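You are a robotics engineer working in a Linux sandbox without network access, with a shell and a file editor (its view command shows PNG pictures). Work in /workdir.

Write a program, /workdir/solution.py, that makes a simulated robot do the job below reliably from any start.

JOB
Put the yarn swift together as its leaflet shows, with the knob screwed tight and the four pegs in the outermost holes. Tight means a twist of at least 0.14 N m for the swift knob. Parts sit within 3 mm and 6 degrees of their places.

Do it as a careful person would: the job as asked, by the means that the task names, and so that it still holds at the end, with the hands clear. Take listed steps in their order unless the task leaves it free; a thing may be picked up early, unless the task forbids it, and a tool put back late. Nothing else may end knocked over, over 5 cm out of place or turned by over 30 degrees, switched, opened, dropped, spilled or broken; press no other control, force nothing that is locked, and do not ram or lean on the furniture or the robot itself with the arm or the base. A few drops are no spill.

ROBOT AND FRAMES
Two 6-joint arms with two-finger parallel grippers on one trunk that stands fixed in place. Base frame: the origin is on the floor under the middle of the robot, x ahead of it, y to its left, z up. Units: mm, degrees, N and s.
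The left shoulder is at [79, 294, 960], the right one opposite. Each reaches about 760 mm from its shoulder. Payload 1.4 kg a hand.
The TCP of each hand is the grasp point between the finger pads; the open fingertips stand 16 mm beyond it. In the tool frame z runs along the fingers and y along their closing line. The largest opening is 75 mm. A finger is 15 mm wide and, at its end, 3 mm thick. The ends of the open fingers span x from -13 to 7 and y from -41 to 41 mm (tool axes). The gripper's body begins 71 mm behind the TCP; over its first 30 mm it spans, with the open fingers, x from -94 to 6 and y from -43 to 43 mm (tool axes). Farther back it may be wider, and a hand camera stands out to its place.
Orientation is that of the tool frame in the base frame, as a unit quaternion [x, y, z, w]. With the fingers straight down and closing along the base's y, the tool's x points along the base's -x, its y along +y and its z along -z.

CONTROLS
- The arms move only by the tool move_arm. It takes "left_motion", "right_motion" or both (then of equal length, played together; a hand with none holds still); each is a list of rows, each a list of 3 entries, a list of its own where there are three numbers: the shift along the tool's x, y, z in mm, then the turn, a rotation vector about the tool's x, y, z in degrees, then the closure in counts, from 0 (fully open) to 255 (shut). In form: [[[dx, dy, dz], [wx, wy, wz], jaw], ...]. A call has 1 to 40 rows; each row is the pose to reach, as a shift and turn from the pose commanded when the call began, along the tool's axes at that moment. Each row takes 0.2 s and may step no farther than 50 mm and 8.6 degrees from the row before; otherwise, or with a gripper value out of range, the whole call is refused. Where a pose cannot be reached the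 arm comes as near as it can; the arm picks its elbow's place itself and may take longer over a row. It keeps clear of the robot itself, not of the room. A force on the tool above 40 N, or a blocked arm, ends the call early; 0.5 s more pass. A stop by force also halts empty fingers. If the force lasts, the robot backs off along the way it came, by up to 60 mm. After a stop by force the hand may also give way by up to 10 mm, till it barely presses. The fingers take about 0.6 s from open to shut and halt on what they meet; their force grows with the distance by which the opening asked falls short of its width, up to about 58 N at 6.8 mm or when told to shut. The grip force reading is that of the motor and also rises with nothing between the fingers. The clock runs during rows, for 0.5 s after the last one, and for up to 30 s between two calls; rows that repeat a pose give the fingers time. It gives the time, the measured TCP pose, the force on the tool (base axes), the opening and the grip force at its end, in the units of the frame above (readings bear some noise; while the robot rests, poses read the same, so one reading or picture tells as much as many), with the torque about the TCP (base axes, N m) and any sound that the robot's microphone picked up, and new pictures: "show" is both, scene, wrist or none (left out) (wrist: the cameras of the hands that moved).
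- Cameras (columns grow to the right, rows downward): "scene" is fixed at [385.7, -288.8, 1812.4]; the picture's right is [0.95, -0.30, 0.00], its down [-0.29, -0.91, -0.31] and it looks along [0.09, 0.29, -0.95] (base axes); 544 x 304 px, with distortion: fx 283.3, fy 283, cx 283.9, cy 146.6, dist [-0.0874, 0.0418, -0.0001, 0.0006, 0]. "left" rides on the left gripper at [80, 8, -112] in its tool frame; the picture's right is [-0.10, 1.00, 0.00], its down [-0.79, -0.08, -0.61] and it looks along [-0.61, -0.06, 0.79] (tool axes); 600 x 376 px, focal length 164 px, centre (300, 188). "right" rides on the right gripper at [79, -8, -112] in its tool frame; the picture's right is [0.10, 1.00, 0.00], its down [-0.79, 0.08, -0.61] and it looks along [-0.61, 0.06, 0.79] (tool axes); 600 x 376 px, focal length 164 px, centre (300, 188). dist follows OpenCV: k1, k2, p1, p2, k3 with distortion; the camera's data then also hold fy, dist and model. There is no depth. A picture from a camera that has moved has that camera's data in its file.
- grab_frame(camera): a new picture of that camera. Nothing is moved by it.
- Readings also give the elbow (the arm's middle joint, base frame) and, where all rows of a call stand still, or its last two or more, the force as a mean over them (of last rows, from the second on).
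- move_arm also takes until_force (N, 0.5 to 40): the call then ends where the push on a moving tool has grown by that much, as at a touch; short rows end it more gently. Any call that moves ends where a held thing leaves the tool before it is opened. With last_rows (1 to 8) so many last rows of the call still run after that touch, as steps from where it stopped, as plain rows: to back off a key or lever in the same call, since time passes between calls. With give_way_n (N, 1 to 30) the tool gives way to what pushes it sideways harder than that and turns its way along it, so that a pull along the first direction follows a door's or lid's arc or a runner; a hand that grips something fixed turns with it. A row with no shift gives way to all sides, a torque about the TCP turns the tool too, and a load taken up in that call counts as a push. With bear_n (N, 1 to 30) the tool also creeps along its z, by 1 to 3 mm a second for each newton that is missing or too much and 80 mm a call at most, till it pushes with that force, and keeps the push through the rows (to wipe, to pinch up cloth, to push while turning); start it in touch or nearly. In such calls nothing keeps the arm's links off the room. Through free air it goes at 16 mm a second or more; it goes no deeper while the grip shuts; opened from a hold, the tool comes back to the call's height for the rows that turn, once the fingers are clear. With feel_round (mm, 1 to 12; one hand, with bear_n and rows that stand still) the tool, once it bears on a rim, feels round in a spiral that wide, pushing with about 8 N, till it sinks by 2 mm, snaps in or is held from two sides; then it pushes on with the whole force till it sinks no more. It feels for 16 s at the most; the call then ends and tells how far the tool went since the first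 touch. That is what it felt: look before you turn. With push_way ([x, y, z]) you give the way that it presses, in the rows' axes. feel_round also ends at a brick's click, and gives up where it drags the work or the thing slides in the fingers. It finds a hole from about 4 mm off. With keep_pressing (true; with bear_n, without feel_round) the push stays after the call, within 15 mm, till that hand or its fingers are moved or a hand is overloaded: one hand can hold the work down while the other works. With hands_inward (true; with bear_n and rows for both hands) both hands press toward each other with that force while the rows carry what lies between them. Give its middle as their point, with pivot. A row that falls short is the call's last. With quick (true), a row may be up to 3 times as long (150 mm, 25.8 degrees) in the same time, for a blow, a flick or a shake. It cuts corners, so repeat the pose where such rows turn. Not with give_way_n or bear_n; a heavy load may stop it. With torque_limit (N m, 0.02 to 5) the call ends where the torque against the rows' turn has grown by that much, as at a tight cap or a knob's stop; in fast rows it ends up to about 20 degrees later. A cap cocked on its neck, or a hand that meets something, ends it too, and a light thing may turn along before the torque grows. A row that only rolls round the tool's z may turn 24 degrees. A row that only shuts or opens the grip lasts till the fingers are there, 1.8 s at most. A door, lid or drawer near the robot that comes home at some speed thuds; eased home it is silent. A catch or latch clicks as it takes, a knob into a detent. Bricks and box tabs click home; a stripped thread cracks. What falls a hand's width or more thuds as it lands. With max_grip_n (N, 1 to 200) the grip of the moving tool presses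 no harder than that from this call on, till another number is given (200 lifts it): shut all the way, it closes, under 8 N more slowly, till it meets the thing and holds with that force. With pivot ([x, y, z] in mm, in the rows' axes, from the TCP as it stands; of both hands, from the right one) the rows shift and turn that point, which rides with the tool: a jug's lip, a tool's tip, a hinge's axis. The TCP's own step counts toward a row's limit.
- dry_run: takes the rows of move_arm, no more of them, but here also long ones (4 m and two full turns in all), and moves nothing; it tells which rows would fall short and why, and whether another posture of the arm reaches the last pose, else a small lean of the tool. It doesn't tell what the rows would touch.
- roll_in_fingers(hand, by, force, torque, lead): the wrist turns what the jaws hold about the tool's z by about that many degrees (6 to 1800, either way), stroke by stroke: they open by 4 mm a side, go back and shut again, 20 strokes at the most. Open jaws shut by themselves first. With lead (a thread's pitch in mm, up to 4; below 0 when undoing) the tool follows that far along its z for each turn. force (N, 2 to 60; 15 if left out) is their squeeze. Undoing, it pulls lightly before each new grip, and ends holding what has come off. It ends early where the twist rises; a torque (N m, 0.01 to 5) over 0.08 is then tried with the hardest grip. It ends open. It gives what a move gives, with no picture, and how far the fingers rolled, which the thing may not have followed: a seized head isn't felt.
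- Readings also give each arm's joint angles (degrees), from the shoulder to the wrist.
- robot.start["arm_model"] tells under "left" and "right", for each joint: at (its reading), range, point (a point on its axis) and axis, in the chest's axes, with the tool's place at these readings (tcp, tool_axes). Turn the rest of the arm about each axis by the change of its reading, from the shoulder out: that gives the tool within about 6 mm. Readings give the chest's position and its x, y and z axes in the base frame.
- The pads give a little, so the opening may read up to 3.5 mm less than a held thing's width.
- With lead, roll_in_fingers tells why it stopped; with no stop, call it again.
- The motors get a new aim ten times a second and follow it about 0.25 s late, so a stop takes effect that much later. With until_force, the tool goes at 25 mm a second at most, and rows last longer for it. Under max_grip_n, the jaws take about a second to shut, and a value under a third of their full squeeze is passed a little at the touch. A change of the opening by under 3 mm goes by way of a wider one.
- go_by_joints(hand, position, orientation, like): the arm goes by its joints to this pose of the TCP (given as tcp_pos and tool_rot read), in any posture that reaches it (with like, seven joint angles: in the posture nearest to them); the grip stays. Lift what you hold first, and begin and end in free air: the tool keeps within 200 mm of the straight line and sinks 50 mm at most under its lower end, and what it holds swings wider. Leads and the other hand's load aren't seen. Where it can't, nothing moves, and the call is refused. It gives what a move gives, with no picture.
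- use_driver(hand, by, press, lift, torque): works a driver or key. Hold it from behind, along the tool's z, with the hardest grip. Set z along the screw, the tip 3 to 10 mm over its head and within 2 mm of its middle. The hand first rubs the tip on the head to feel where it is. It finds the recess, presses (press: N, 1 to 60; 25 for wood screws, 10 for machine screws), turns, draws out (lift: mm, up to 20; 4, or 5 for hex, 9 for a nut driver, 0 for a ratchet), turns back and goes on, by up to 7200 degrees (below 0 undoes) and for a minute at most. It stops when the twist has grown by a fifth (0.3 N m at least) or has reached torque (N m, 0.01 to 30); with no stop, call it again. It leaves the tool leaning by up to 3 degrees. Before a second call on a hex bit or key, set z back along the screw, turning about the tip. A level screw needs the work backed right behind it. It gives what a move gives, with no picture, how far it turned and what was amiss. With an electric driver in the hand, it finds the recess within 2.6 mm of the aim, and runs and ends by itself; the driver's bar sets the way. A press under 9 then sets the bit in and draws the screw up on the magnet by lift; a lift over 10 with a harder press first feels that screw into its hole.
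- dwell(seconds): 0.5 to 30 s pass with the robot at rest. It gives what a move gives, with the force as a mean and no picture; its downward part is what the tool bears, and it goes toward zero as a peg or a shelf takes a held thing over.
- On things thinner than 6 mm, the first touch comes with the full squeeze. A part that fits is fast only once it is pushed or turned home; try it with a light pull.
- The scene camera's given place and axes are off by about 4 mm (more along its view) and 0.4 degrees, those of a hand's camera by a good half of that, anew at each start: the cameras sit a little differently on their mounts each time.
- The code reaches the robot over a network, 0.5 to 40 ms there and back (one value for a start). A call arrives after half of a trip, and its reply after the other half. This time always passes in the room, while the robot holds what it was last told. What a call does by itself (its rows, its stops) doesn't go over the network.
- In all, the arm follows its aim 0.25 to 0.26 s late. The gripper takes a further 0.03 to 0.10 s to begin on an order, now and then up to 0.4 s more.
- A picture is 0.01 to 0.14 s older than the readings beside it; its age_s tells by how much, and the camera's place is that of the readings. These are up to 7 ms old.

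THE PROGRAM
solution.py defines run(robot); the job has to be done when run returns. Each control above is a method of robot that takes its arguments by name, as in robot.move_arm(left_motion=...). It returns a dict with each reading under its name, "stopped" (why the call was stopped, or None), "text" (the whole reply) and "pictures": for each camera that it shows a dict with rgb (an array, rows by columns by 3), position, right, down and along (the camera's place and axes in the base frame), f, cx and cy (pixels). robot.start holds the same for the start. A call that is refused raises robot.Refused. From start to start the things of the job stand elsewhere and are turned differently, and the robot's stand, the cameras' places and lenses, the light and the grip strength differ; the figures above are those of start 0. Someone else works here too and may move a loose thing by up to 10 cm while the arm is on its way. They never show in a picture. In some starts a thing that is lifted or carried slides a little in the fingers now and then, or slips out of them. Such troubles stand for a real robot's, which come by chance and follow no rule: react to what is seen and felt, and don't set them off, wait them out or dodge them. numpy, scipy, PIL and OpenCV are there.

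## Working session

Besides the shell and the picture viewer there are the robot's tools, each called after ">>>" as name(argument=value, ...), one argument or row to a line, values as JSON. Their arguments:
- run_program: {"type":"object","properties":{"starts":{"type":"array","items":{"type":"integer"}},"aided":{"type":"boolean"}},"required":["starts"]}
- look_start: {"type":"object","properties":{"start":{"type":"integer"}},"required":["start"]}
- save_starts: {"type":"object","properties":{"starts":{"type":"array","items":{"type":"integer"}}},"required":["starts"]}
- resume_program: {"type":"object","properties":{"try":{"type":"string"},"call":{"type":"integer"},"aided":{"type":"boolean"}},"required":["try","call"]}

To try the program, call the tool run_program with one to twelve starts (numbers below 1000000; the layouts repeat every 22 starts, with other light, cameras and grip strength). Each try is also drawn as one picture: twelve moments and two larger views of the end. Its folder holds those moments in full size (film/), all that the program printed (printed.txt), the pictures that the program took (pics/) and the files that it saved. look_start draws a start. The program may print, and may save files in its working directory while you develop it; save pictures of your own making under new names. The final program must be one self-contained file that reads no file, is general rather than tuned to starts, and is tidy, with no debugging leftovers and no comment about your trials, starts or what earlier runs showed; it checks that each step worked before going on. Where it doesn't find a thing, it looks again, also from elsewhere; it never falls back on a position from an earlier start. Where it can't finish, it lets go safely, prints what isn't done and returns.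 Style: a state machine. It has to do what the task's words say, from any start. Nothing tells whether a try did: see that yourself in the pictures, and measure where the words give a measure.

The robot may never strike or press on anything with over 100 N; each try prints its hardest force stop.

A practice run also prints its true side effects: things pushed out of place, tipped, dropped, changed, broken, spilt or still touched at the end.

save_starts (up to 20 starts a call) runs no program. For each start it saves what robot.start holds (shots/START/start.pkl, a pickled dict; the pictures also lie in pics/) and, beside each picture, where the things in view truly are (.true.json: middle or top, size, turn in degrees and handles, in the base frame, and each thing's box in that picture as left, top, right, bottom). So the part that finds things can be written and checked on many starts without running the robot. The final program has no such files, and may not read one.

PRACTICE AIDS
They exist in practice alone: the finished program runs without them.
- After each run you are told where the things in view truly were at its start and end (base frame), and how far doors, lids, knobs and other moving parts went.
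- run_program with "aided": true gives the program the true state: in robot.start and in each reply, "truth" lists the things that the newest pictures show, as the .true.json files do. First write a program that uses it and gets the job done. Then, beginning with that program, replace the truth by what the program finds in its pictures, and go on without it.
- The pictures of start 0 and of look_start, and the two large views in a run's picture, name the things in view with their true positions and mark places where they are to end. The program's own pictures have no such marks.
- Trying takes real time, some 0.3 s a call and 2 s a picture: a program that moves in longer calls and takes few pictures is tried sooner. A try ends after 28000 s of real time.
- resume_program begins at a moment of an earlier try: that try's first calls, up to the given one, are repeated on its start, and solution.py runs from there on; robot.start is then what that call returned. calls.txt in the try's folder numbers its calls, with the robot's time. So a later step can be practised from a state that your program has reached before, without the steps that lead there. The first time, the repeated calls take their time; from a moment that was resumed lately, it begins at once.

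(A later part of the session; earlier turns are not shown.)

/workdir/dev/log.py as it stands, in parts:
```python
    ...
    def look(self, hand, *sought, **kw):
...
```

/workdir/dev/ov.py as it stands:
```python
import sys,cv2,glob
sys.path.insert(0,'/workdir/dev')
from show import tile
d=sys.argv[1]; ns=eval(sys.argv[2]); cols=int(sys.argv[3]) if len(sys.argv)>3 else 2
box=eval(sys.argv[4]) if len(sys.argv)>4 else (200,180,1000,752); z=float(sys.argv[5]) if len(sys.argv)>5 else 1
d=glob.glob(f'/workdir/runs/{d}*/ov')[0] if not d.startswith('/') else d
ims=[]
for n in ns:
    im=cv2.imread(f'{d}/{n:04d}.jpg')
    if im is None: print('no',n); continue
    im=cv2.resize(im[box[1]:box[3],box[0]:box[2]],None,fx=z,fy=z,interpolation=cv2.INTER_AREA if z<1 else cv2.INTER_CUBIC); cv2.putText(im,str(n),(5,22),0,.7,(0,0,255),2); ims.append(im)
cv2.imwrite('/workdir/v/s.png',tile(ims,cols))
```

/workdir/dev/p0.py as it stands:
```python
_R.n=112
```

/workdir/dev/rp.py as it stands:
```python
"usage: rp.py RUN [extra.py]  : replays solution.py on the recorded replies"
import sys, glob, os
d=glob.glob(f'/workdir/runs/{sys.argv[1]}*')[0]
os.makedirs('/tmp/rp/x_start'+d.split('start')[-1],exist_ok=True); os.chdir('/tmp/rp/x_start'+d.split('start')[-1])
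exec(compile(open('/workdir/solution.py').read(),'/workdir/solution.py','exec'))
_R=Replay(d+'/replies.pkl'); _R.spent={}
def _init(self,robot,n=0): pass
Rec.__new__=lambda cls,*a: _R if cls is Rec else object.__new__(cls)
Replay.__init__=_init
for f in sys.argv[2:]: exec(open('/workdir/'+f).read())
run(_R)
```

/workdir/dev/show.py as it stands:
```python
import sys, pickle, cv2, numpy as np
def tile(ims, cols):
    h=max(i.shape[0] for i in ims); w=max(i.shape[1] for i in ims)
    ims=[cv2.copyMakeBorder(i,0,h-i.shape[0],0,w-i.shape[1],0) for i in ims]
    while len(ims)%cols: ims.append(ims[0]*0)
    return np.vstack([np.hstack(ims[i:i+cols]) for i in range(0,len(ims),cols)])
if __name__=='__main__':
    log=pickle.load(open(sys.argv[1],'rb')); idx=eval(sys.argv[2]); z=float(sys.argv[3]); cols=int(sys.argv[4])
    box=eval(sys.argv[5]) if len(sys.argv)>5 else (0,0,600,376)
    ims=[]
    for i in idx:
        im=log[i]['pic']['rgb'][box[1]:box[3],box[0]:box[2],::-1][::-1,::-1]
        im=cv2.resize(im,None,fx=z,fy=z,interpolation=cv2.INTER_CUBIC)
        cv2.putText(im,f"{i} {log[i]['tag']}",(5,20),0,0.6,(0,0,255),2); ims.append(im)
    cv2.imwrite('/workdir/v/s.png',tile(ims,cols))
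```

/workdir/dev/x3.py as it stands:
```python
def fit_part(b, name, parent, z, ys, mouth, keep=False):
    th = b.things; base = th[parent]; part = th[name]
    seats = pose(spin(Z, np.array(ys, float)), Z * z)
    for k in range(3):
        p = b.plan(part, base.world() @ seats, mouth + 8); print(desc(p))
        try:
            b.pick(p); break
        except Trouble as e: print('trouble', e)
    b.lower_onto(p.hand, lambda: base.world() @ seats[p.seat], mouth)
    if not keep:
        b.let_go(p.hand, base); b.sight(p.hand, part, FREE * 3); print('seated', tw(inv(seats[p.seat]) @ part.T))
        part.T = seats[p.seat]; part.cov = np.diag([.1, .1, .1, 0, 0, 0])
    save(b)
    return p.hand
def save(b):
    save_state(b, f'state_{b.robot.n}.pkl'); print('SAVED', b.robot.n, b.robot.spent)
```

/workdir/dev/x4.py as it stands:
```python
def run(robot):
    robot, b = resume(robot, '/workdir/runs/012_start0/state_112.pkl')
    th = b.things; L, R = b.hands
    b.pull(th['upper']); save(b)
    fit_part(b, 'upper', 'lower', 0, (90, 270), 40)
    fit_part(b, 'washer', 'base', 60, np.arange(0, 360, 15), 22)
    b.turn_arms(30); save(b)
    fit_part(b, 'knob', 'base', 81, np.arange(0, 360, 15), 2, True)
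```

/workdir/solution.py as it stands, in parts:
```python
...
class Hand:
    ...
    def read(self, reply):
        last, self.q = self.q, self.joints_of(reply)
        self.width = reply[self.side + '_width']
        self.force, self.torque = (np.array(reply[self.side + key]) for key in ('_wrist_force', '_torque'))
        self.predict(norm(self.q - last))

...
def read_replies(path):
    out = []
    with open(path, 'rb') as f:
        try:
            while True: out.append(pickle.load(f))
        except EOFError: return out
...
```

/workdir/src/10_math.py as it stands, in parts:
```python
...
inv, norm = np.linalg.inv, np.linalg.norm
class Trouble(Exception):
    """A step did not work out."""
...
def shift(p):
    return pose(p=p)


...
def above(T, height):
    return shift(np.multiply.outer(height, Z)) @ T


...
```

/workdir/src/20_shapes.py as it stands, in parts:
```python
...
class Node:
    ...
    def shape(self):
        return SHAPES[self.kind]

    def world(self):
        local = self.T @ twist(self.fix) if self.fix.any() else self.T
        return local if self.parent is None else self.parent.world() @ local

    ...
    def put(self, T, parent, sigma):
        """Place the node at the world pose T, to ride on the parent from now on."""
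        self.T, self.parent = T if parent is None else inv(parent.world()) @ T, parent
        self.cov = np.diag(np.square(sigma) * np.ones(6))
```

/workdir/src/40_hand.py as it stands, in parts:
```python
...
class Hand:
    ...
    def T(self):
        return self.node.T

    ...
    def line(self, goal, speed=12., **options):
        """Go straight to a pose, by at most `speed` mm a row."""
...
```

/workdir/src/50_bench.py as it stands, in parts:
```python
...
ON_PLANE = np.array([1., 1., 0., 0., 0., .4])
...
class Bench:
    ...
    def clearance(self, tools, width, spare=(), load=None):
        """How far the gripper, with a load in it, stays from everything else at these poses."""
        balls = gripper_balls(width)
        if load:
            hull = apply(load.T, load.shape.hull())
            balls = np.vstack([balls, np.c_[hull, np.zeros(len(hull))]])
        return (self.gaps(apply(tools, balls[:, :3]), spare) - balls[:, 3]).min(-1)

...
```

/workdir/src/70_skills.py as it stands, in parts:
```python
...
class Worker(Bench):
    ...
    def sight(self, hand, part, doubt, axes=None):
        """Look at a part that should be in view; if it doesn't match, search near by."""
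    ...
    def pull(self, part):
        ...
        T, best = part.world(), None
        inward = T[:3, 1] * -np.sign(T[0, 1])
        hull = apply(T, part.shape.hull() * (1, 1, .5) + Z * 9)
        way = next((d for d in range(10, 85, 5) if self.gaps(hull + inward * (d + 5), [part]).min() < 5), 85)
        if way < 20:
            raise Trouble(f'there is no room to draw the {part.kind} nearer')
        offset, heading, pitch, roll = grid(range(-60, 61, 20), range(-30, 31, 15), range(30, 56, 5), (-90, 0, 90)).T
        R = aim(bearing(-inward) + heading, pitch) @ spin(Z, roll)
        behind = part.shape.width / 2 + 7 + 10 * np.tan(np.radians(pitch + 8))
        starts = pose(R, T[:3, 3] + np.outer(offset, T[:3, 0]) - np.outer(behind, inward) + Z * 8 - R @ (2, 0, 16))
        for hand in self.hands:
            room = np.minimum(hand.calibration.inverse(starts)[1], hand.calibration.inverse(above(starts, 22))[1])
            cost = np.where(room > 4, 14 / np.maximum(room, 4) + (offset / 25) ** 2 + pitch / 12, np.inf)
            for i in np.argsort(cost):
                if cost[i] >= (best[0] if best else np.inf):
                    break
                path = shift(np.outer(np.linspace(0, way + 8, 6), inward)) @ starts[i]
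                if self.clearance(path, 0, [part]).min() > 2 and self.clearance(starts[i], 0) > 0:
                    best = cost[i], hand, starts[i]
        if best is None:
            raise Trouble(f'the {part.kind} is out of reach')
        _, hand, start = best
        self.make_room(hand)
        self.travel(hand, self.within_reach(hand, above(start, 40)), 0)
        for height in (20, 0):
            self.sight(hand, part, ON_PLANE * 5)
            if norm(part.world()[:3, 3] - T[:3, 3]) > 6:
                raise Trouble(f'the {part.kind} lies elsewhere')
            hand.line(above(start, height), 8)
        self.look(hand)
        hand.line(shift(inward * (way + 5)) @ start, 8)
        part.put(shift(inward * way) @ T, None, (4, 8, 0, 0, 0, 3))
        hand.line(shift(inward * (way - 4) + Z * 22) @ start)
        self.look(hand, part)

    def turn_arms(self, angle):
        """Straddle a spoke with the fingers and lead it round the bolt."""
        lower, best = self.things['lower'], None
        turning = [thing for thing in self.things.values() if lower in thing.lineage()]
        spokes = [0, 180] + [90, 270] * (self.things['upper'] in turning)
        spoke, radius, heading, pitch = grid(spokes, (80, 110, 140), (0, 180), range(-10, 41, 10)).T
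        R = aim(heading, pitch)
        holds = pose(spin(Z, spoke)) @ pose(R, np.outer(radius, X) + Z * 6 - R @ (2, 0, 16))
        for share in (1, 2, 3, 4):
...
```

>>> resume_program(
  try="012_start0",
  call=112,
  aided=true,
)

```text
start 0: the program crashed; ended at 181 s after 16 calls; force stops 0; side effects: none; picture: runs/013_start0/film.png
truly, at the start (base frame, mm): cross foot middle [373.0, -214.0, 759.0], turned 83.0 degrees; nylon spacer middle [526.0, -386.0, 757.0], turned -2.0 degrees; wooden washer middle [543.0, -237.0, 755.0], turned 76.0 degrees; swift arm middle [587.0, 53.0, 758.0], turned -90.0 degrees; swift arm middle [648.0, -7.0, 758.0], turned -90.0 degrees; skein peg middle [472.0, 353.0, 816.0], turned -90.0 degrees; skein peg middle [472.0, 303.0, 816.0], turned -90.0 degrees; skein peg middle [472.0, 253.0, 816.0], turned -90.0 degrees; skein peg middle [472.0, 203.0, 816.0], turned -90.0 degrees; swift knob middle [565.0, -291.0, 759.0], turned -40.0 degrees; swift base middle [472.0, 23.0, 790.0], turned -45.0 degrees; blue parts board middle [522.0, 23.0, 754.0], turned -90.0 degrees
truly, at the end (base frame, mm): cross foot middle [472.0, 23.0, 759.0], turned 45.0 degrees; nylon spacer middle [472.0, 23.0, 780.0], turned 88.0 degrees; wooden washer middle [543.0, -237.0, 755.0], turned 76.0 degrees; swift arm middle [471.0, 23.0, 800.0], turned -75.0 degrees; swift arm middle [631.0, -7.0, 758.0], turned -90.0 degrees; skein peg middle [472.0, 353.0, 816.0], turned -90.0 degrees; skein peg middle [472.0, 303.0, 816.0], turned -90.0 degrees; skein peg middle [472.0, 253.0, 816.0], turned -90.0 degrees; skein peg middle [472.0, 203.0, 816.0], turned -90.0 degrees; swift knob middle [565.0, -291.0,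 759.0], turned -40.0 degrees; blue parts board middle [522.0, 23.0, 754.0], turned -90.0 degrees; swift base middle [471.0, 23.0, 790.0], turned -45.0 degrees; yarn swift leaflet middle [857.0, 79.0, 873.0], turned -78.0 degrees
.3  3.   0.7] w0.0 upper 0.96/89 [648.   -6.9 758. ] y-89.9 t0.0 TRUE d[-0.   0.1  0. ] y-90 t180
 118 l pull       0.90 tcp[674.2  -2.  774.5] F[-0.9  0.4  0.5] w0.0
 121 l pull       0.43 tcp[606.6  -2.5 783.1] F[-3.   2.6 -1.1] w0.0 upper 0.00/87 [579.   -6.9 758. ] y-90.0 t0.0 TRUE d[-52.    0.1   0. ] y-90 t180
SAVED 121 {'move_arm': 33.39127850532532, 'grab_frame': 4.3381187915802}
upper l c 2.9 off -39 pitch 40 roll  3 seat 0
 124 l pick       0.66 tcp[577.5  33.3 806.1] F[ 3.2 -1.6  0. ] w45.2 upper 0.05/89 [579.   -6.9 758. ] y-90.0 t0.0 TRUE d[-52.    0.1   0. ] y-90 t180
 124 l pick       0.66 tcp[577.5  33.3 806.1] F[ 3.2 -1.6  0. ] w45.2 upper 0.05/89 [579.   -6.8 758. ] y-90.1 t0.0 TRUE d[-52.    0.2   0. ] y-90 t180
trouble the upper is not where it was
upper l c 2.9 off -39 pitch 40 roll  3 seat 0
 126 l pick       0.66 tcp[577.5  33.2 810.9] F[ 6.2 -0.9 -1.5] w45.2 upper 0.04/88 [579.1  -6.8 758. ] y-90.0 t0.0 TRUE d[-51.9   0.2   0. ] y-90 t180
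 126 l pick       0.66 tcp[577.5  33.2 810.9] F[ 6.2 -0.9 -1.5] w45.2 upper 0.04/88 [579.3  -6.7 758. ] y-89.9 t0.0 TRUE d[-51.7   0.3   0. ] y-90 t180
trouble the upper is not where it was
upper l c 2.9 off -39 pitch 40 roll  3 seat 0
 128 l pick       0.67 tcp[579.6  32.5 812. ] F[ 5.2 -2.5 -0.6] w45.2 upper 0.03/89 [579.4  -6.7 758. ] y-89.9 t0.0 TRUE d[-51.6   0.3   0. ] y-90 t180
 128 l pick       0.68 tcp[579.6  32.5 812. ] F[ 5.2 -2.5 -0.6] w45.2 upper 0.03/89 [579.7  -6.7 758. ] y-89.7 t0.0 TRUE d[-51.3   0.3   0. ] y-90 t180
trouble the upper is not where it was
Traceback (most recent call last):
  File "solution.py", line 1267, in run
    fit_part(b, 'upper', 'lower', 0, (90, 270), 40)
    ~~~~~~~~^^^^^^^^^^^^^^^^^^^^^^^^^^^^^^^^^^^^^^^
  File "solution.py", line 1255, in fit_part
    b.lower_onto(p.hand, lambda: base.world() @ seats[p.seat], mouth)
    ~~~~~~~~~~~~^^^^^^^^^^^^^^^^^^^^^^^^^^^^^^^^^^^^^^^^^^^^^^^^^^^^^
  File "solution.py", line 1027, in lower_onto
    self.travel(hand, self.within_reach(hand, tool(mouth + 22)))
                                              ~~~~^^^^^^^^^^^^
  File "solution.py", line 1025, in tool
    return above(seat(), height) @ inv(part.T)
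                                       ^^^^^^
AttributeError: 'NoneType' object has no attribute 'T'
```

```bash
cd /workdir && head -5 runs/013_start0/printed.txt | cut -c1-200; python3 dev/ov.py 013 "[114,116,118,121]" 2 "(150,150,1050,700)" 0.85; python3 - <<'EOF'
exec(open('/workdir/solution.py').read())
for n,name,kw,r in read_replies('runs/013_start0/replies.pkl')[1:10]:
    if name=='move_arm': print(n,len(kw['left_motion']),r['left_tcp_pos'],r['left_wrist_force'],Rotation.from_quat(r['left_tool_rot']).as_matrix()[:,2],Rotation.from_quat(r['left_tool_rot']).as_matrix()[:,0])
EOF
```

```text
 114 l pull       0.91 tcp[671.1  -2.4 813.6] F[ 0.3 -0.4  1.9] w0.0 upper 1.00/104 [647.9  -6.8 758. ] y-90.0 t0.0 TRUE d[-0.1  0.2  0. ] y-90 t180
 116 l pull       0.90 tcp[669.6  -0.1 784. ] F[-5.3  3.   0.7] w0.0 upper 0.96/89 [648.   -6.9 758. ] y-89.9 t0.0 TRUE d[-0.   0.1  0. ] y-90 t180
 118 l pull       0.90 tcp[674.2  -2.  774.5] F[-0.9  0.4  0.5] w0.0
 121 l pull       0.43 tcp[606.6  -2.5 783.1] F[-3.   2.6 -1.1] w0.0 upper 0.00/87 [579.   -6.9 758. ] y-90.0 t0.0 TRUE d[-52.    0.1   0. ] y-90 t180
SAVED 121 {'move_arm': 33.39127850532532, 'grab_frame': 4.3381187915802}
113 35 [671.0, -9.7, 821.3] [0.3, -0.4, 1.9] [ 0.66 -0.14 -0.74] [-0.25 -0.97 -0.04]
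115 7 [669.2, -8.0, 792.0] [-5.3, 3.0, 0.7] [ 0.65 -0.14 -0.75] [-0.25 -0.97 -0.04]
117 5 [673.0, -11.1, 782.5] [-0.9, 0.4, 0.5] [ 0.66 -0.15 -0.73] [-0.25 -0.97 -0.04]
119 16 [610.5, -13.9, 788.4] [3.7, -0.8, -0.6] [ 0.69 -0.15 -0.71] [-0.24 -0.97 -0.03]
120 4 [605.1, -13.5, 792.0] [-3.0, 2.6, -1.1] [ 0.65 -0.15 -0.75] [-0.26 -0.96 -0.04]
```

View /workdir/v/s.png

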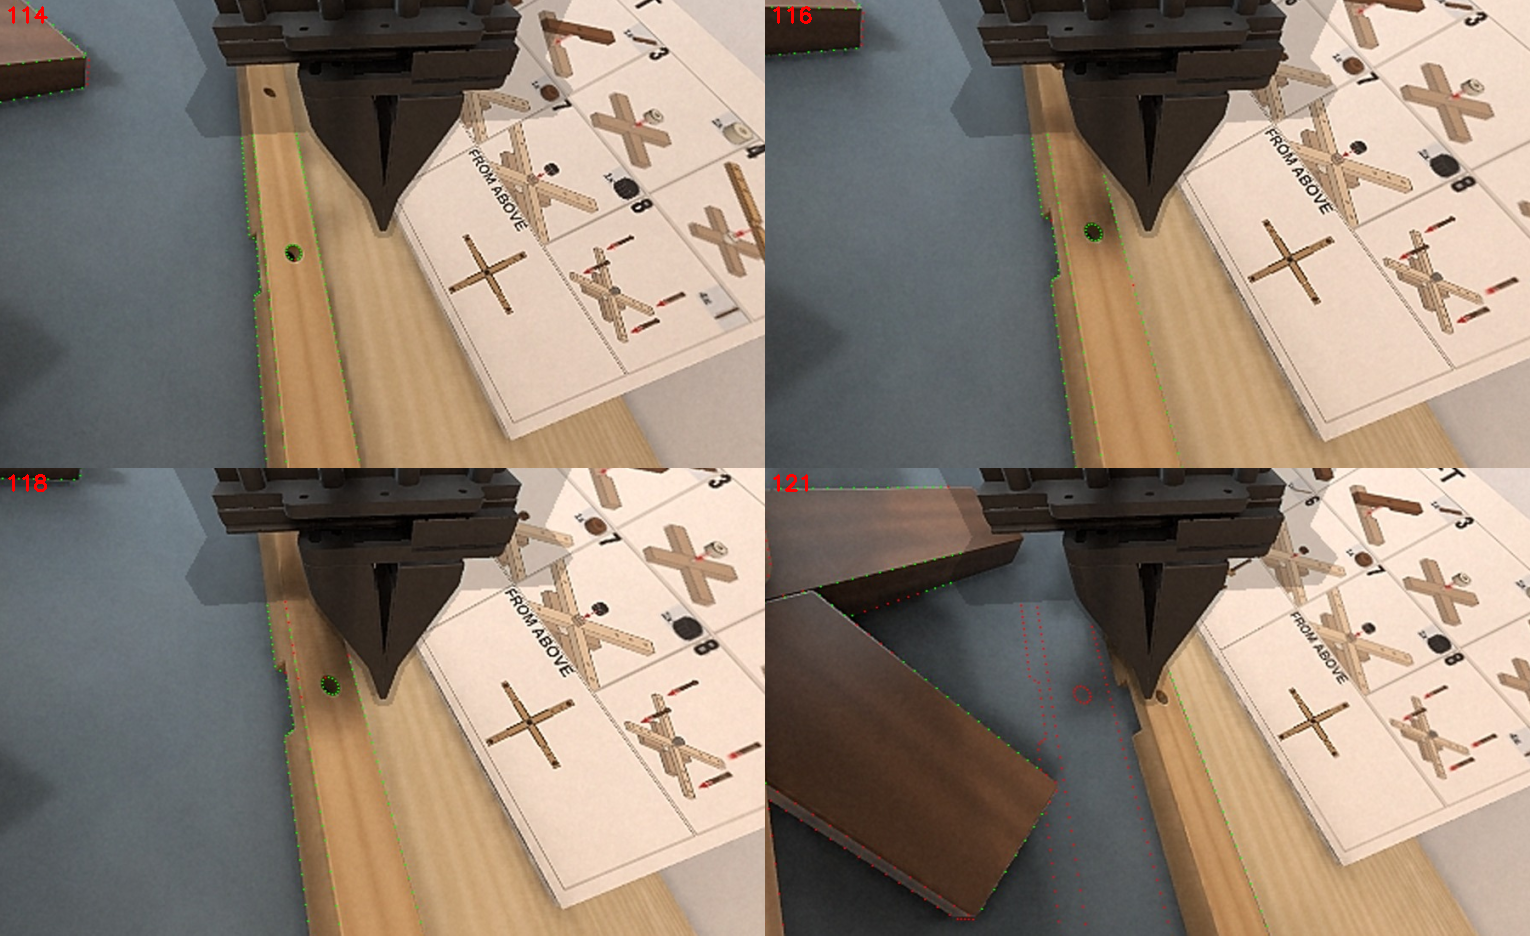

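```bash
cd /workdir && python3 - <<'EOF'
s=open('src/70_skills.py').read()
s=s.replace("behind = part.shape.width / 2 + 7 + 10 * np.tan(np.radians(pitch + 8))","behind = part.shape.width / 2 + 5 + 15 * np.tan(np.radians(pitch + 8))")
s=s.replace("np.outer(behind, inward) + Z * 8 - R @ (2, 0, 16))","np.outer(behind, inward) + Z * 3.5 - R @ (2, 0, 16))")
s=s.replace("if self.clearance(path, 0, [part]).min() > 2 and self.clearance(starts[i], 0) > 0:","if self.clearance(above(path, 3), 0, [part]).min() > 2 and self.clearance(starts[i], 0) > -2.5:")
a=s.index("        for height in (20, 0):\n            self.sight(hand, part, ON_PLANE * 5)"); b=s.index("    def turn_arms")
s=s[:a]+'''        for height in (20, 0, 0, 0):
            self.sight(hand, part, ON_PLANE * 5)
            if norm(part.world()[:3, 3] - T[:3, 3]) > 6:
                raise Trouble(f'the {part.kind} lies elsewhere')
            if hand.T[2, 3] < start[2, 3] + 1.5:
                break
            hand.line(above(start, height), 8)
        for gone, dip in ((way / 3, 1), (way + 4, 4)):
            hand.line(shift(inward * gone - Z * dip) @ start, 6)
            part.put(shift(inward * (gone - 4)) @ T, None, (4, 8, 0, 0, 0, 3))
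            self.look(hand, part)
        hand.line(shift(inward * (way - 6) + Z * 25) @ start)
        self.sight(hand, part, (6, 20, 0, 0, 0, 5))

'''+s[b:]
open('src/70_skills.py','w').write(s)
EOF
dev/mk dev/head.py dev/log.py dev/x3.py dev/x4.py;  python3 dev/rp.py 012 dev/fake.py dev/p0.py 2>&1 | cut -c1-200
```

```text
SAVED 124 {}
upper l c 3.0 off -39 pitch 40 roll  3 seat 0
seated [ 0.37  0.35 -3.    0.    0.    0.06]
SAVED 146 {}
washer r c 0.6 off  -1 pitch 24 roll  0 seat11
seated [-0.39 -0.03 -3.01  0.   -0.   -0.04]
SAVED 169 {}
SAVED 179 {}
knob r c 0.7 off  -2 pitch 24 roll  0 seat 3
SAVED 196 {}
```

>>> resume_program(
  try="012_start0",
  call=112,
  aided=true,
)

```text
start 0: the program crashed; ended at 207 s after 33 calls; force stops 0; side effects: swift arm is still touched; swift arm does not stay where it was left; picture: runs/014_start0/film.png
truly, at the start (base frame, mm): cross foot middle [373.0, -214.0, 759.0], turned 83.0 degrees; nylon spacer middle [526.0, -386.0, 757.0], turned -2.0 degrees; wooden washer middle [543.0, -237.0, 755.0], turned 76.0 degrees; swift arm middle [587.0, 53.0, 758.0], turned -90.0 degrees; swift arm middle [648.0, -7.0, 758.0], turned -90.0 degrees; skein peg middle [472.0, 353.0, 816.0], turned -90.0 degrees; skein peg middle [472.0, 303.0, 816.0], turned -90.0 degrees; skein peg middle [472.0, 253.0, 816.0], turned -90.0 degrees; skein peg middle [472.0, 203.0, 816.0], turned -90.0 degrees; swift knob middle [565.0, -291.0, 759.0], turned -40.0 degrees; swift base middle [472.0, 23.0, 790.0], turned -45.0 degrees; blue parts board middle [522.0, 23.0, 754.0], turned -90.0 degrees
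truly, at the end (base frame, mm): cross foot middle [472.0, 23.0, 759.0], turned 45.0 degrees; nylon spacer middle [472.0, 23.0, 780.0], turned 88.0 degrees; wooden washer middle [543.0, -237.0, 755.0], turned 76.0 degrees; swift arm middle [471.0, 23.0, 800.0], turned -76.0 degrees; swift arm middle [472.0, 23.0, 817.0], turned 14.0 degrees; skein peg middle [472.0, 353.0, 816.0], turned -90.0 degrees; skein peg middle [472.0, 303.0, 816.0], turned -90.0 degrees; skein peg middle [472.0, 253.0, 816.0], turned -90.0 degrees; skein peg middle [472.0, 203.0, 816.0], turned -90.0 degrees; swift knob middle [565.0, -291.0, 759.0], turned -40.0 degrees; swift base middle [471.0, 23.0, 790.0], turned -45.0 degrees; blue parts board middle [522.0, 23.0, 754.0], turned -90.0 degrees; yarn swift leaflet middle [857.0, 79.0, 873.0], turned -78.0 degrees
{'move_arm': 44.35708737373352, 'grab_frame': 6.108869314193726}
upper l c 5.9 off -51 pitch 39 roll  9 seat 0
 127 l pick       0.87 tcp[608.4  46.1 797.2] F[ 9.5 -2.  -1.9] w45.2 upper 0.93/85 [613.   -7.4 758. ] y-89.4 t0.0 TRUE d[ 1.  -0.4  0. ] y-90 t180
 129 l pick       0.83 tcp[613.9  44.1 793.5] F[ 5.7 -2.5 -0.7] w45.2 upper 0.92/83 [612.9  -7.5 758. ] y-89.4 t0.0 TRUE d[ 0.9 -0.5  0. ] y-90 t180
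 131 l pick       0.84 tcp[611.7  45.4 770.7] F[ 3.4 -0.7  0. ] w45.2 upper 0.87/83 [612.8  -7.3 758. ] y-89.5 t0.0 TRUE d[ 0.8 -0.3  0. ] y-90 t180
 133 l pick       0.83 tcp[611.4  44.8 771. ] F[-0.1  1.5  3.7] w30.4 upper 0.81/73 [613.2  -8.2 758. ] y-89.7 t0.0 TRUE d[ 0.2 -1.2  0. ] y-90 t179
 137 l lower_onto 0.89 tcp[419.8   3.9 872.7] F[ 0.1  0.  -0.3] w30.0 upper 0.79/62 [470.4  19.1 859. ] y15.0 t0.6 TRUE d[1.4 0.1 1. ] y15 t176 miss[-2.1 -3.1 58.9  0.1  0.6  0.1]
 139 l lower_onto 0.89 tcp[417.9   6.3 860.2] F[ 1.  -1.6 -1.2] w30.0 upper 0.77/61 [468.5  21.6 846.5] y14.9 t0.5 TRUE d[0.5 0.6 0.5] y15 t176 miss[-3.3 -0.4 46.5  0.1  0.5 -0. ]
 141 l lower_onto 0.89 tcp[420.    7.2 858.7] F[0.3 0.1 0.3] w30.0 upper 0.77/63 [470.9  22.5 845.7] y14.8 t0.3 TRUE d[0.9 0.5 0.7] y15 t176 miss[-0.7 -0.3 45.7  0.  -0.3 -0.1]
 143 l lower_onto 0.86 tcp[420.4   9.2 841.7] F[-1.  -0.6  0.2] w30.0 upper 0.78/65 [471.1  24.6 828.4] y14.8 t0.7 TRUE d[1.1 0.6 0.4] y15 t176 miss[-0.   1.7 28.3  0.7  0.1 -0.1]
 145 l lower_onto 0.74 tcp[422.    8.7 828.3] F[-1.7 -0.8  3.9] w29.6 upper 0.34/69 [472.9  24.2 815.6] y14.9 t0.8 TRUE d[ 0.9  1.2 -1.4] y14 t174 miss[ 1.6  0.8 15.6  0.4 -0.7 -0.1]
 145 l lower_onto 0.79 tcp[422.1   8.7 828.3] F[-1.7 -0.8  3.9] w29.6 upper 0.85/69 [473.2  23.6 816.9] y14.3 t2.4 TRUE d[ 1.2  0.6 -0.1] y14 t174 miss[ 1.9  0.2 16.9  0.4 -2.4 -0.9]
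Traceback (most recent call last):
  File "solution.py", line 1270, in run
    fit_part(b, 'upper', 'lower', 0, (90, 270), 40)
    ~~~~~~~~^^^^^^^^^^^^^^^^^^^^^^^^^^^^^^^^^^^^^^^
  File "solution.py", line 1258, in fit_part
    b.lower_onto(p.hand, lambda: base.world() @ seats[p.seat], mouth)
    ~~~~~~~~~~~~^^^^^^^^^^^^^^^^^^^^^^^^^^^^^^^^^^^^^^^^^^^^^^^^^^^^^
  File "solution.py", line 1040, in lower_onto
    raise Trouble(f'the {part.kind} sticks')
<run_path>.Trouble: the upper sticks
```

```bash
cd /workdir; ls runs; head -9 runs/014_start0/printed.txt | cut -c1-200; python3 dev/ov.py 014 "[118,120,122,124,133,145]" 2 "(200,180,1000,680)" 0.95
```

```text
002_start1
004_start0
005_start0
005_start1
006_start0
006_start1
007_start0
008_start0
009_start0
010_start0
011_start0
012_start0
013_start0
014_start0
 114 l pull       0.92 tcp[673.5  -1.4 806.9] F[ 1.1 -1.3  0.8] w0.0 upper 0.99/101 [647.9  -6.9 758. ] y-89.9 t0.0 TRUE d[-0.1  0.1  0. ] y-90 t180
 116 l pull       0.90 tcp[675.2  -1.7 783.8] F[-4.9  2.7  1. ] w0.0 upper 0.94/91 [647.9  -6.9 758. ] y-89.9 t0.0 TRUE d[-0.1  0.1  0. ] y-90 t180
 118 l pull       0.91 tcp[675.4  -1.  764.7] F[ 0.5 -0.4  1. ] w0.0 upper 0.90/71 [648.   -6.7 758. ] y-89.9 t0.0 TRUE d[0.  0.3 0. ] y-90 t180
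 120 l pull       0.90 tcp[662.1   0.4 768.3] F[ 3.9  0.  -0.4] w0.0 upper 0.94/74 [640.4  -6.4 758. ] y-89.8 t0.0 TRUE d[-0.6 -0.4  0. ] y-90 t180
 122 l pull       0.87 tcp[623.5  -2.3 777.5] F[ 5.4 -0.4 -0.7] w0.0 upper 0.85/79 [614.   -7.5 758. ] y-89.4 t0.0 TRUE d[-0.  -0.5  0. ] y-90 t180
 124 l pull       0.75 tcp[611.9  -3.2 784. ] F[ 0.3 -0.7 -1.8] w0.0 upper 0.94/87 [613.4  -7.2 758. ] y-89.4 t0.0 TRUE d[ 0.4 -0.2  0. ] y-90 t180
SAVED 124 {'move_arm': 44.35708737373352, 'grab_frame': 6.108869314193726}
upper l c 5.9 off -51 pitch 39 roll  9 seat 0
 127 l pick       0.87 tcp[608.4  46.1 797.2] F[ 9.5 -2.  -1.9] w45.2 upper 0.93/85 [613.   -7.4 758. ] y-89.4 t0.0 TRUE d[ 1.  -0.4  0. ] y-90 t180
```

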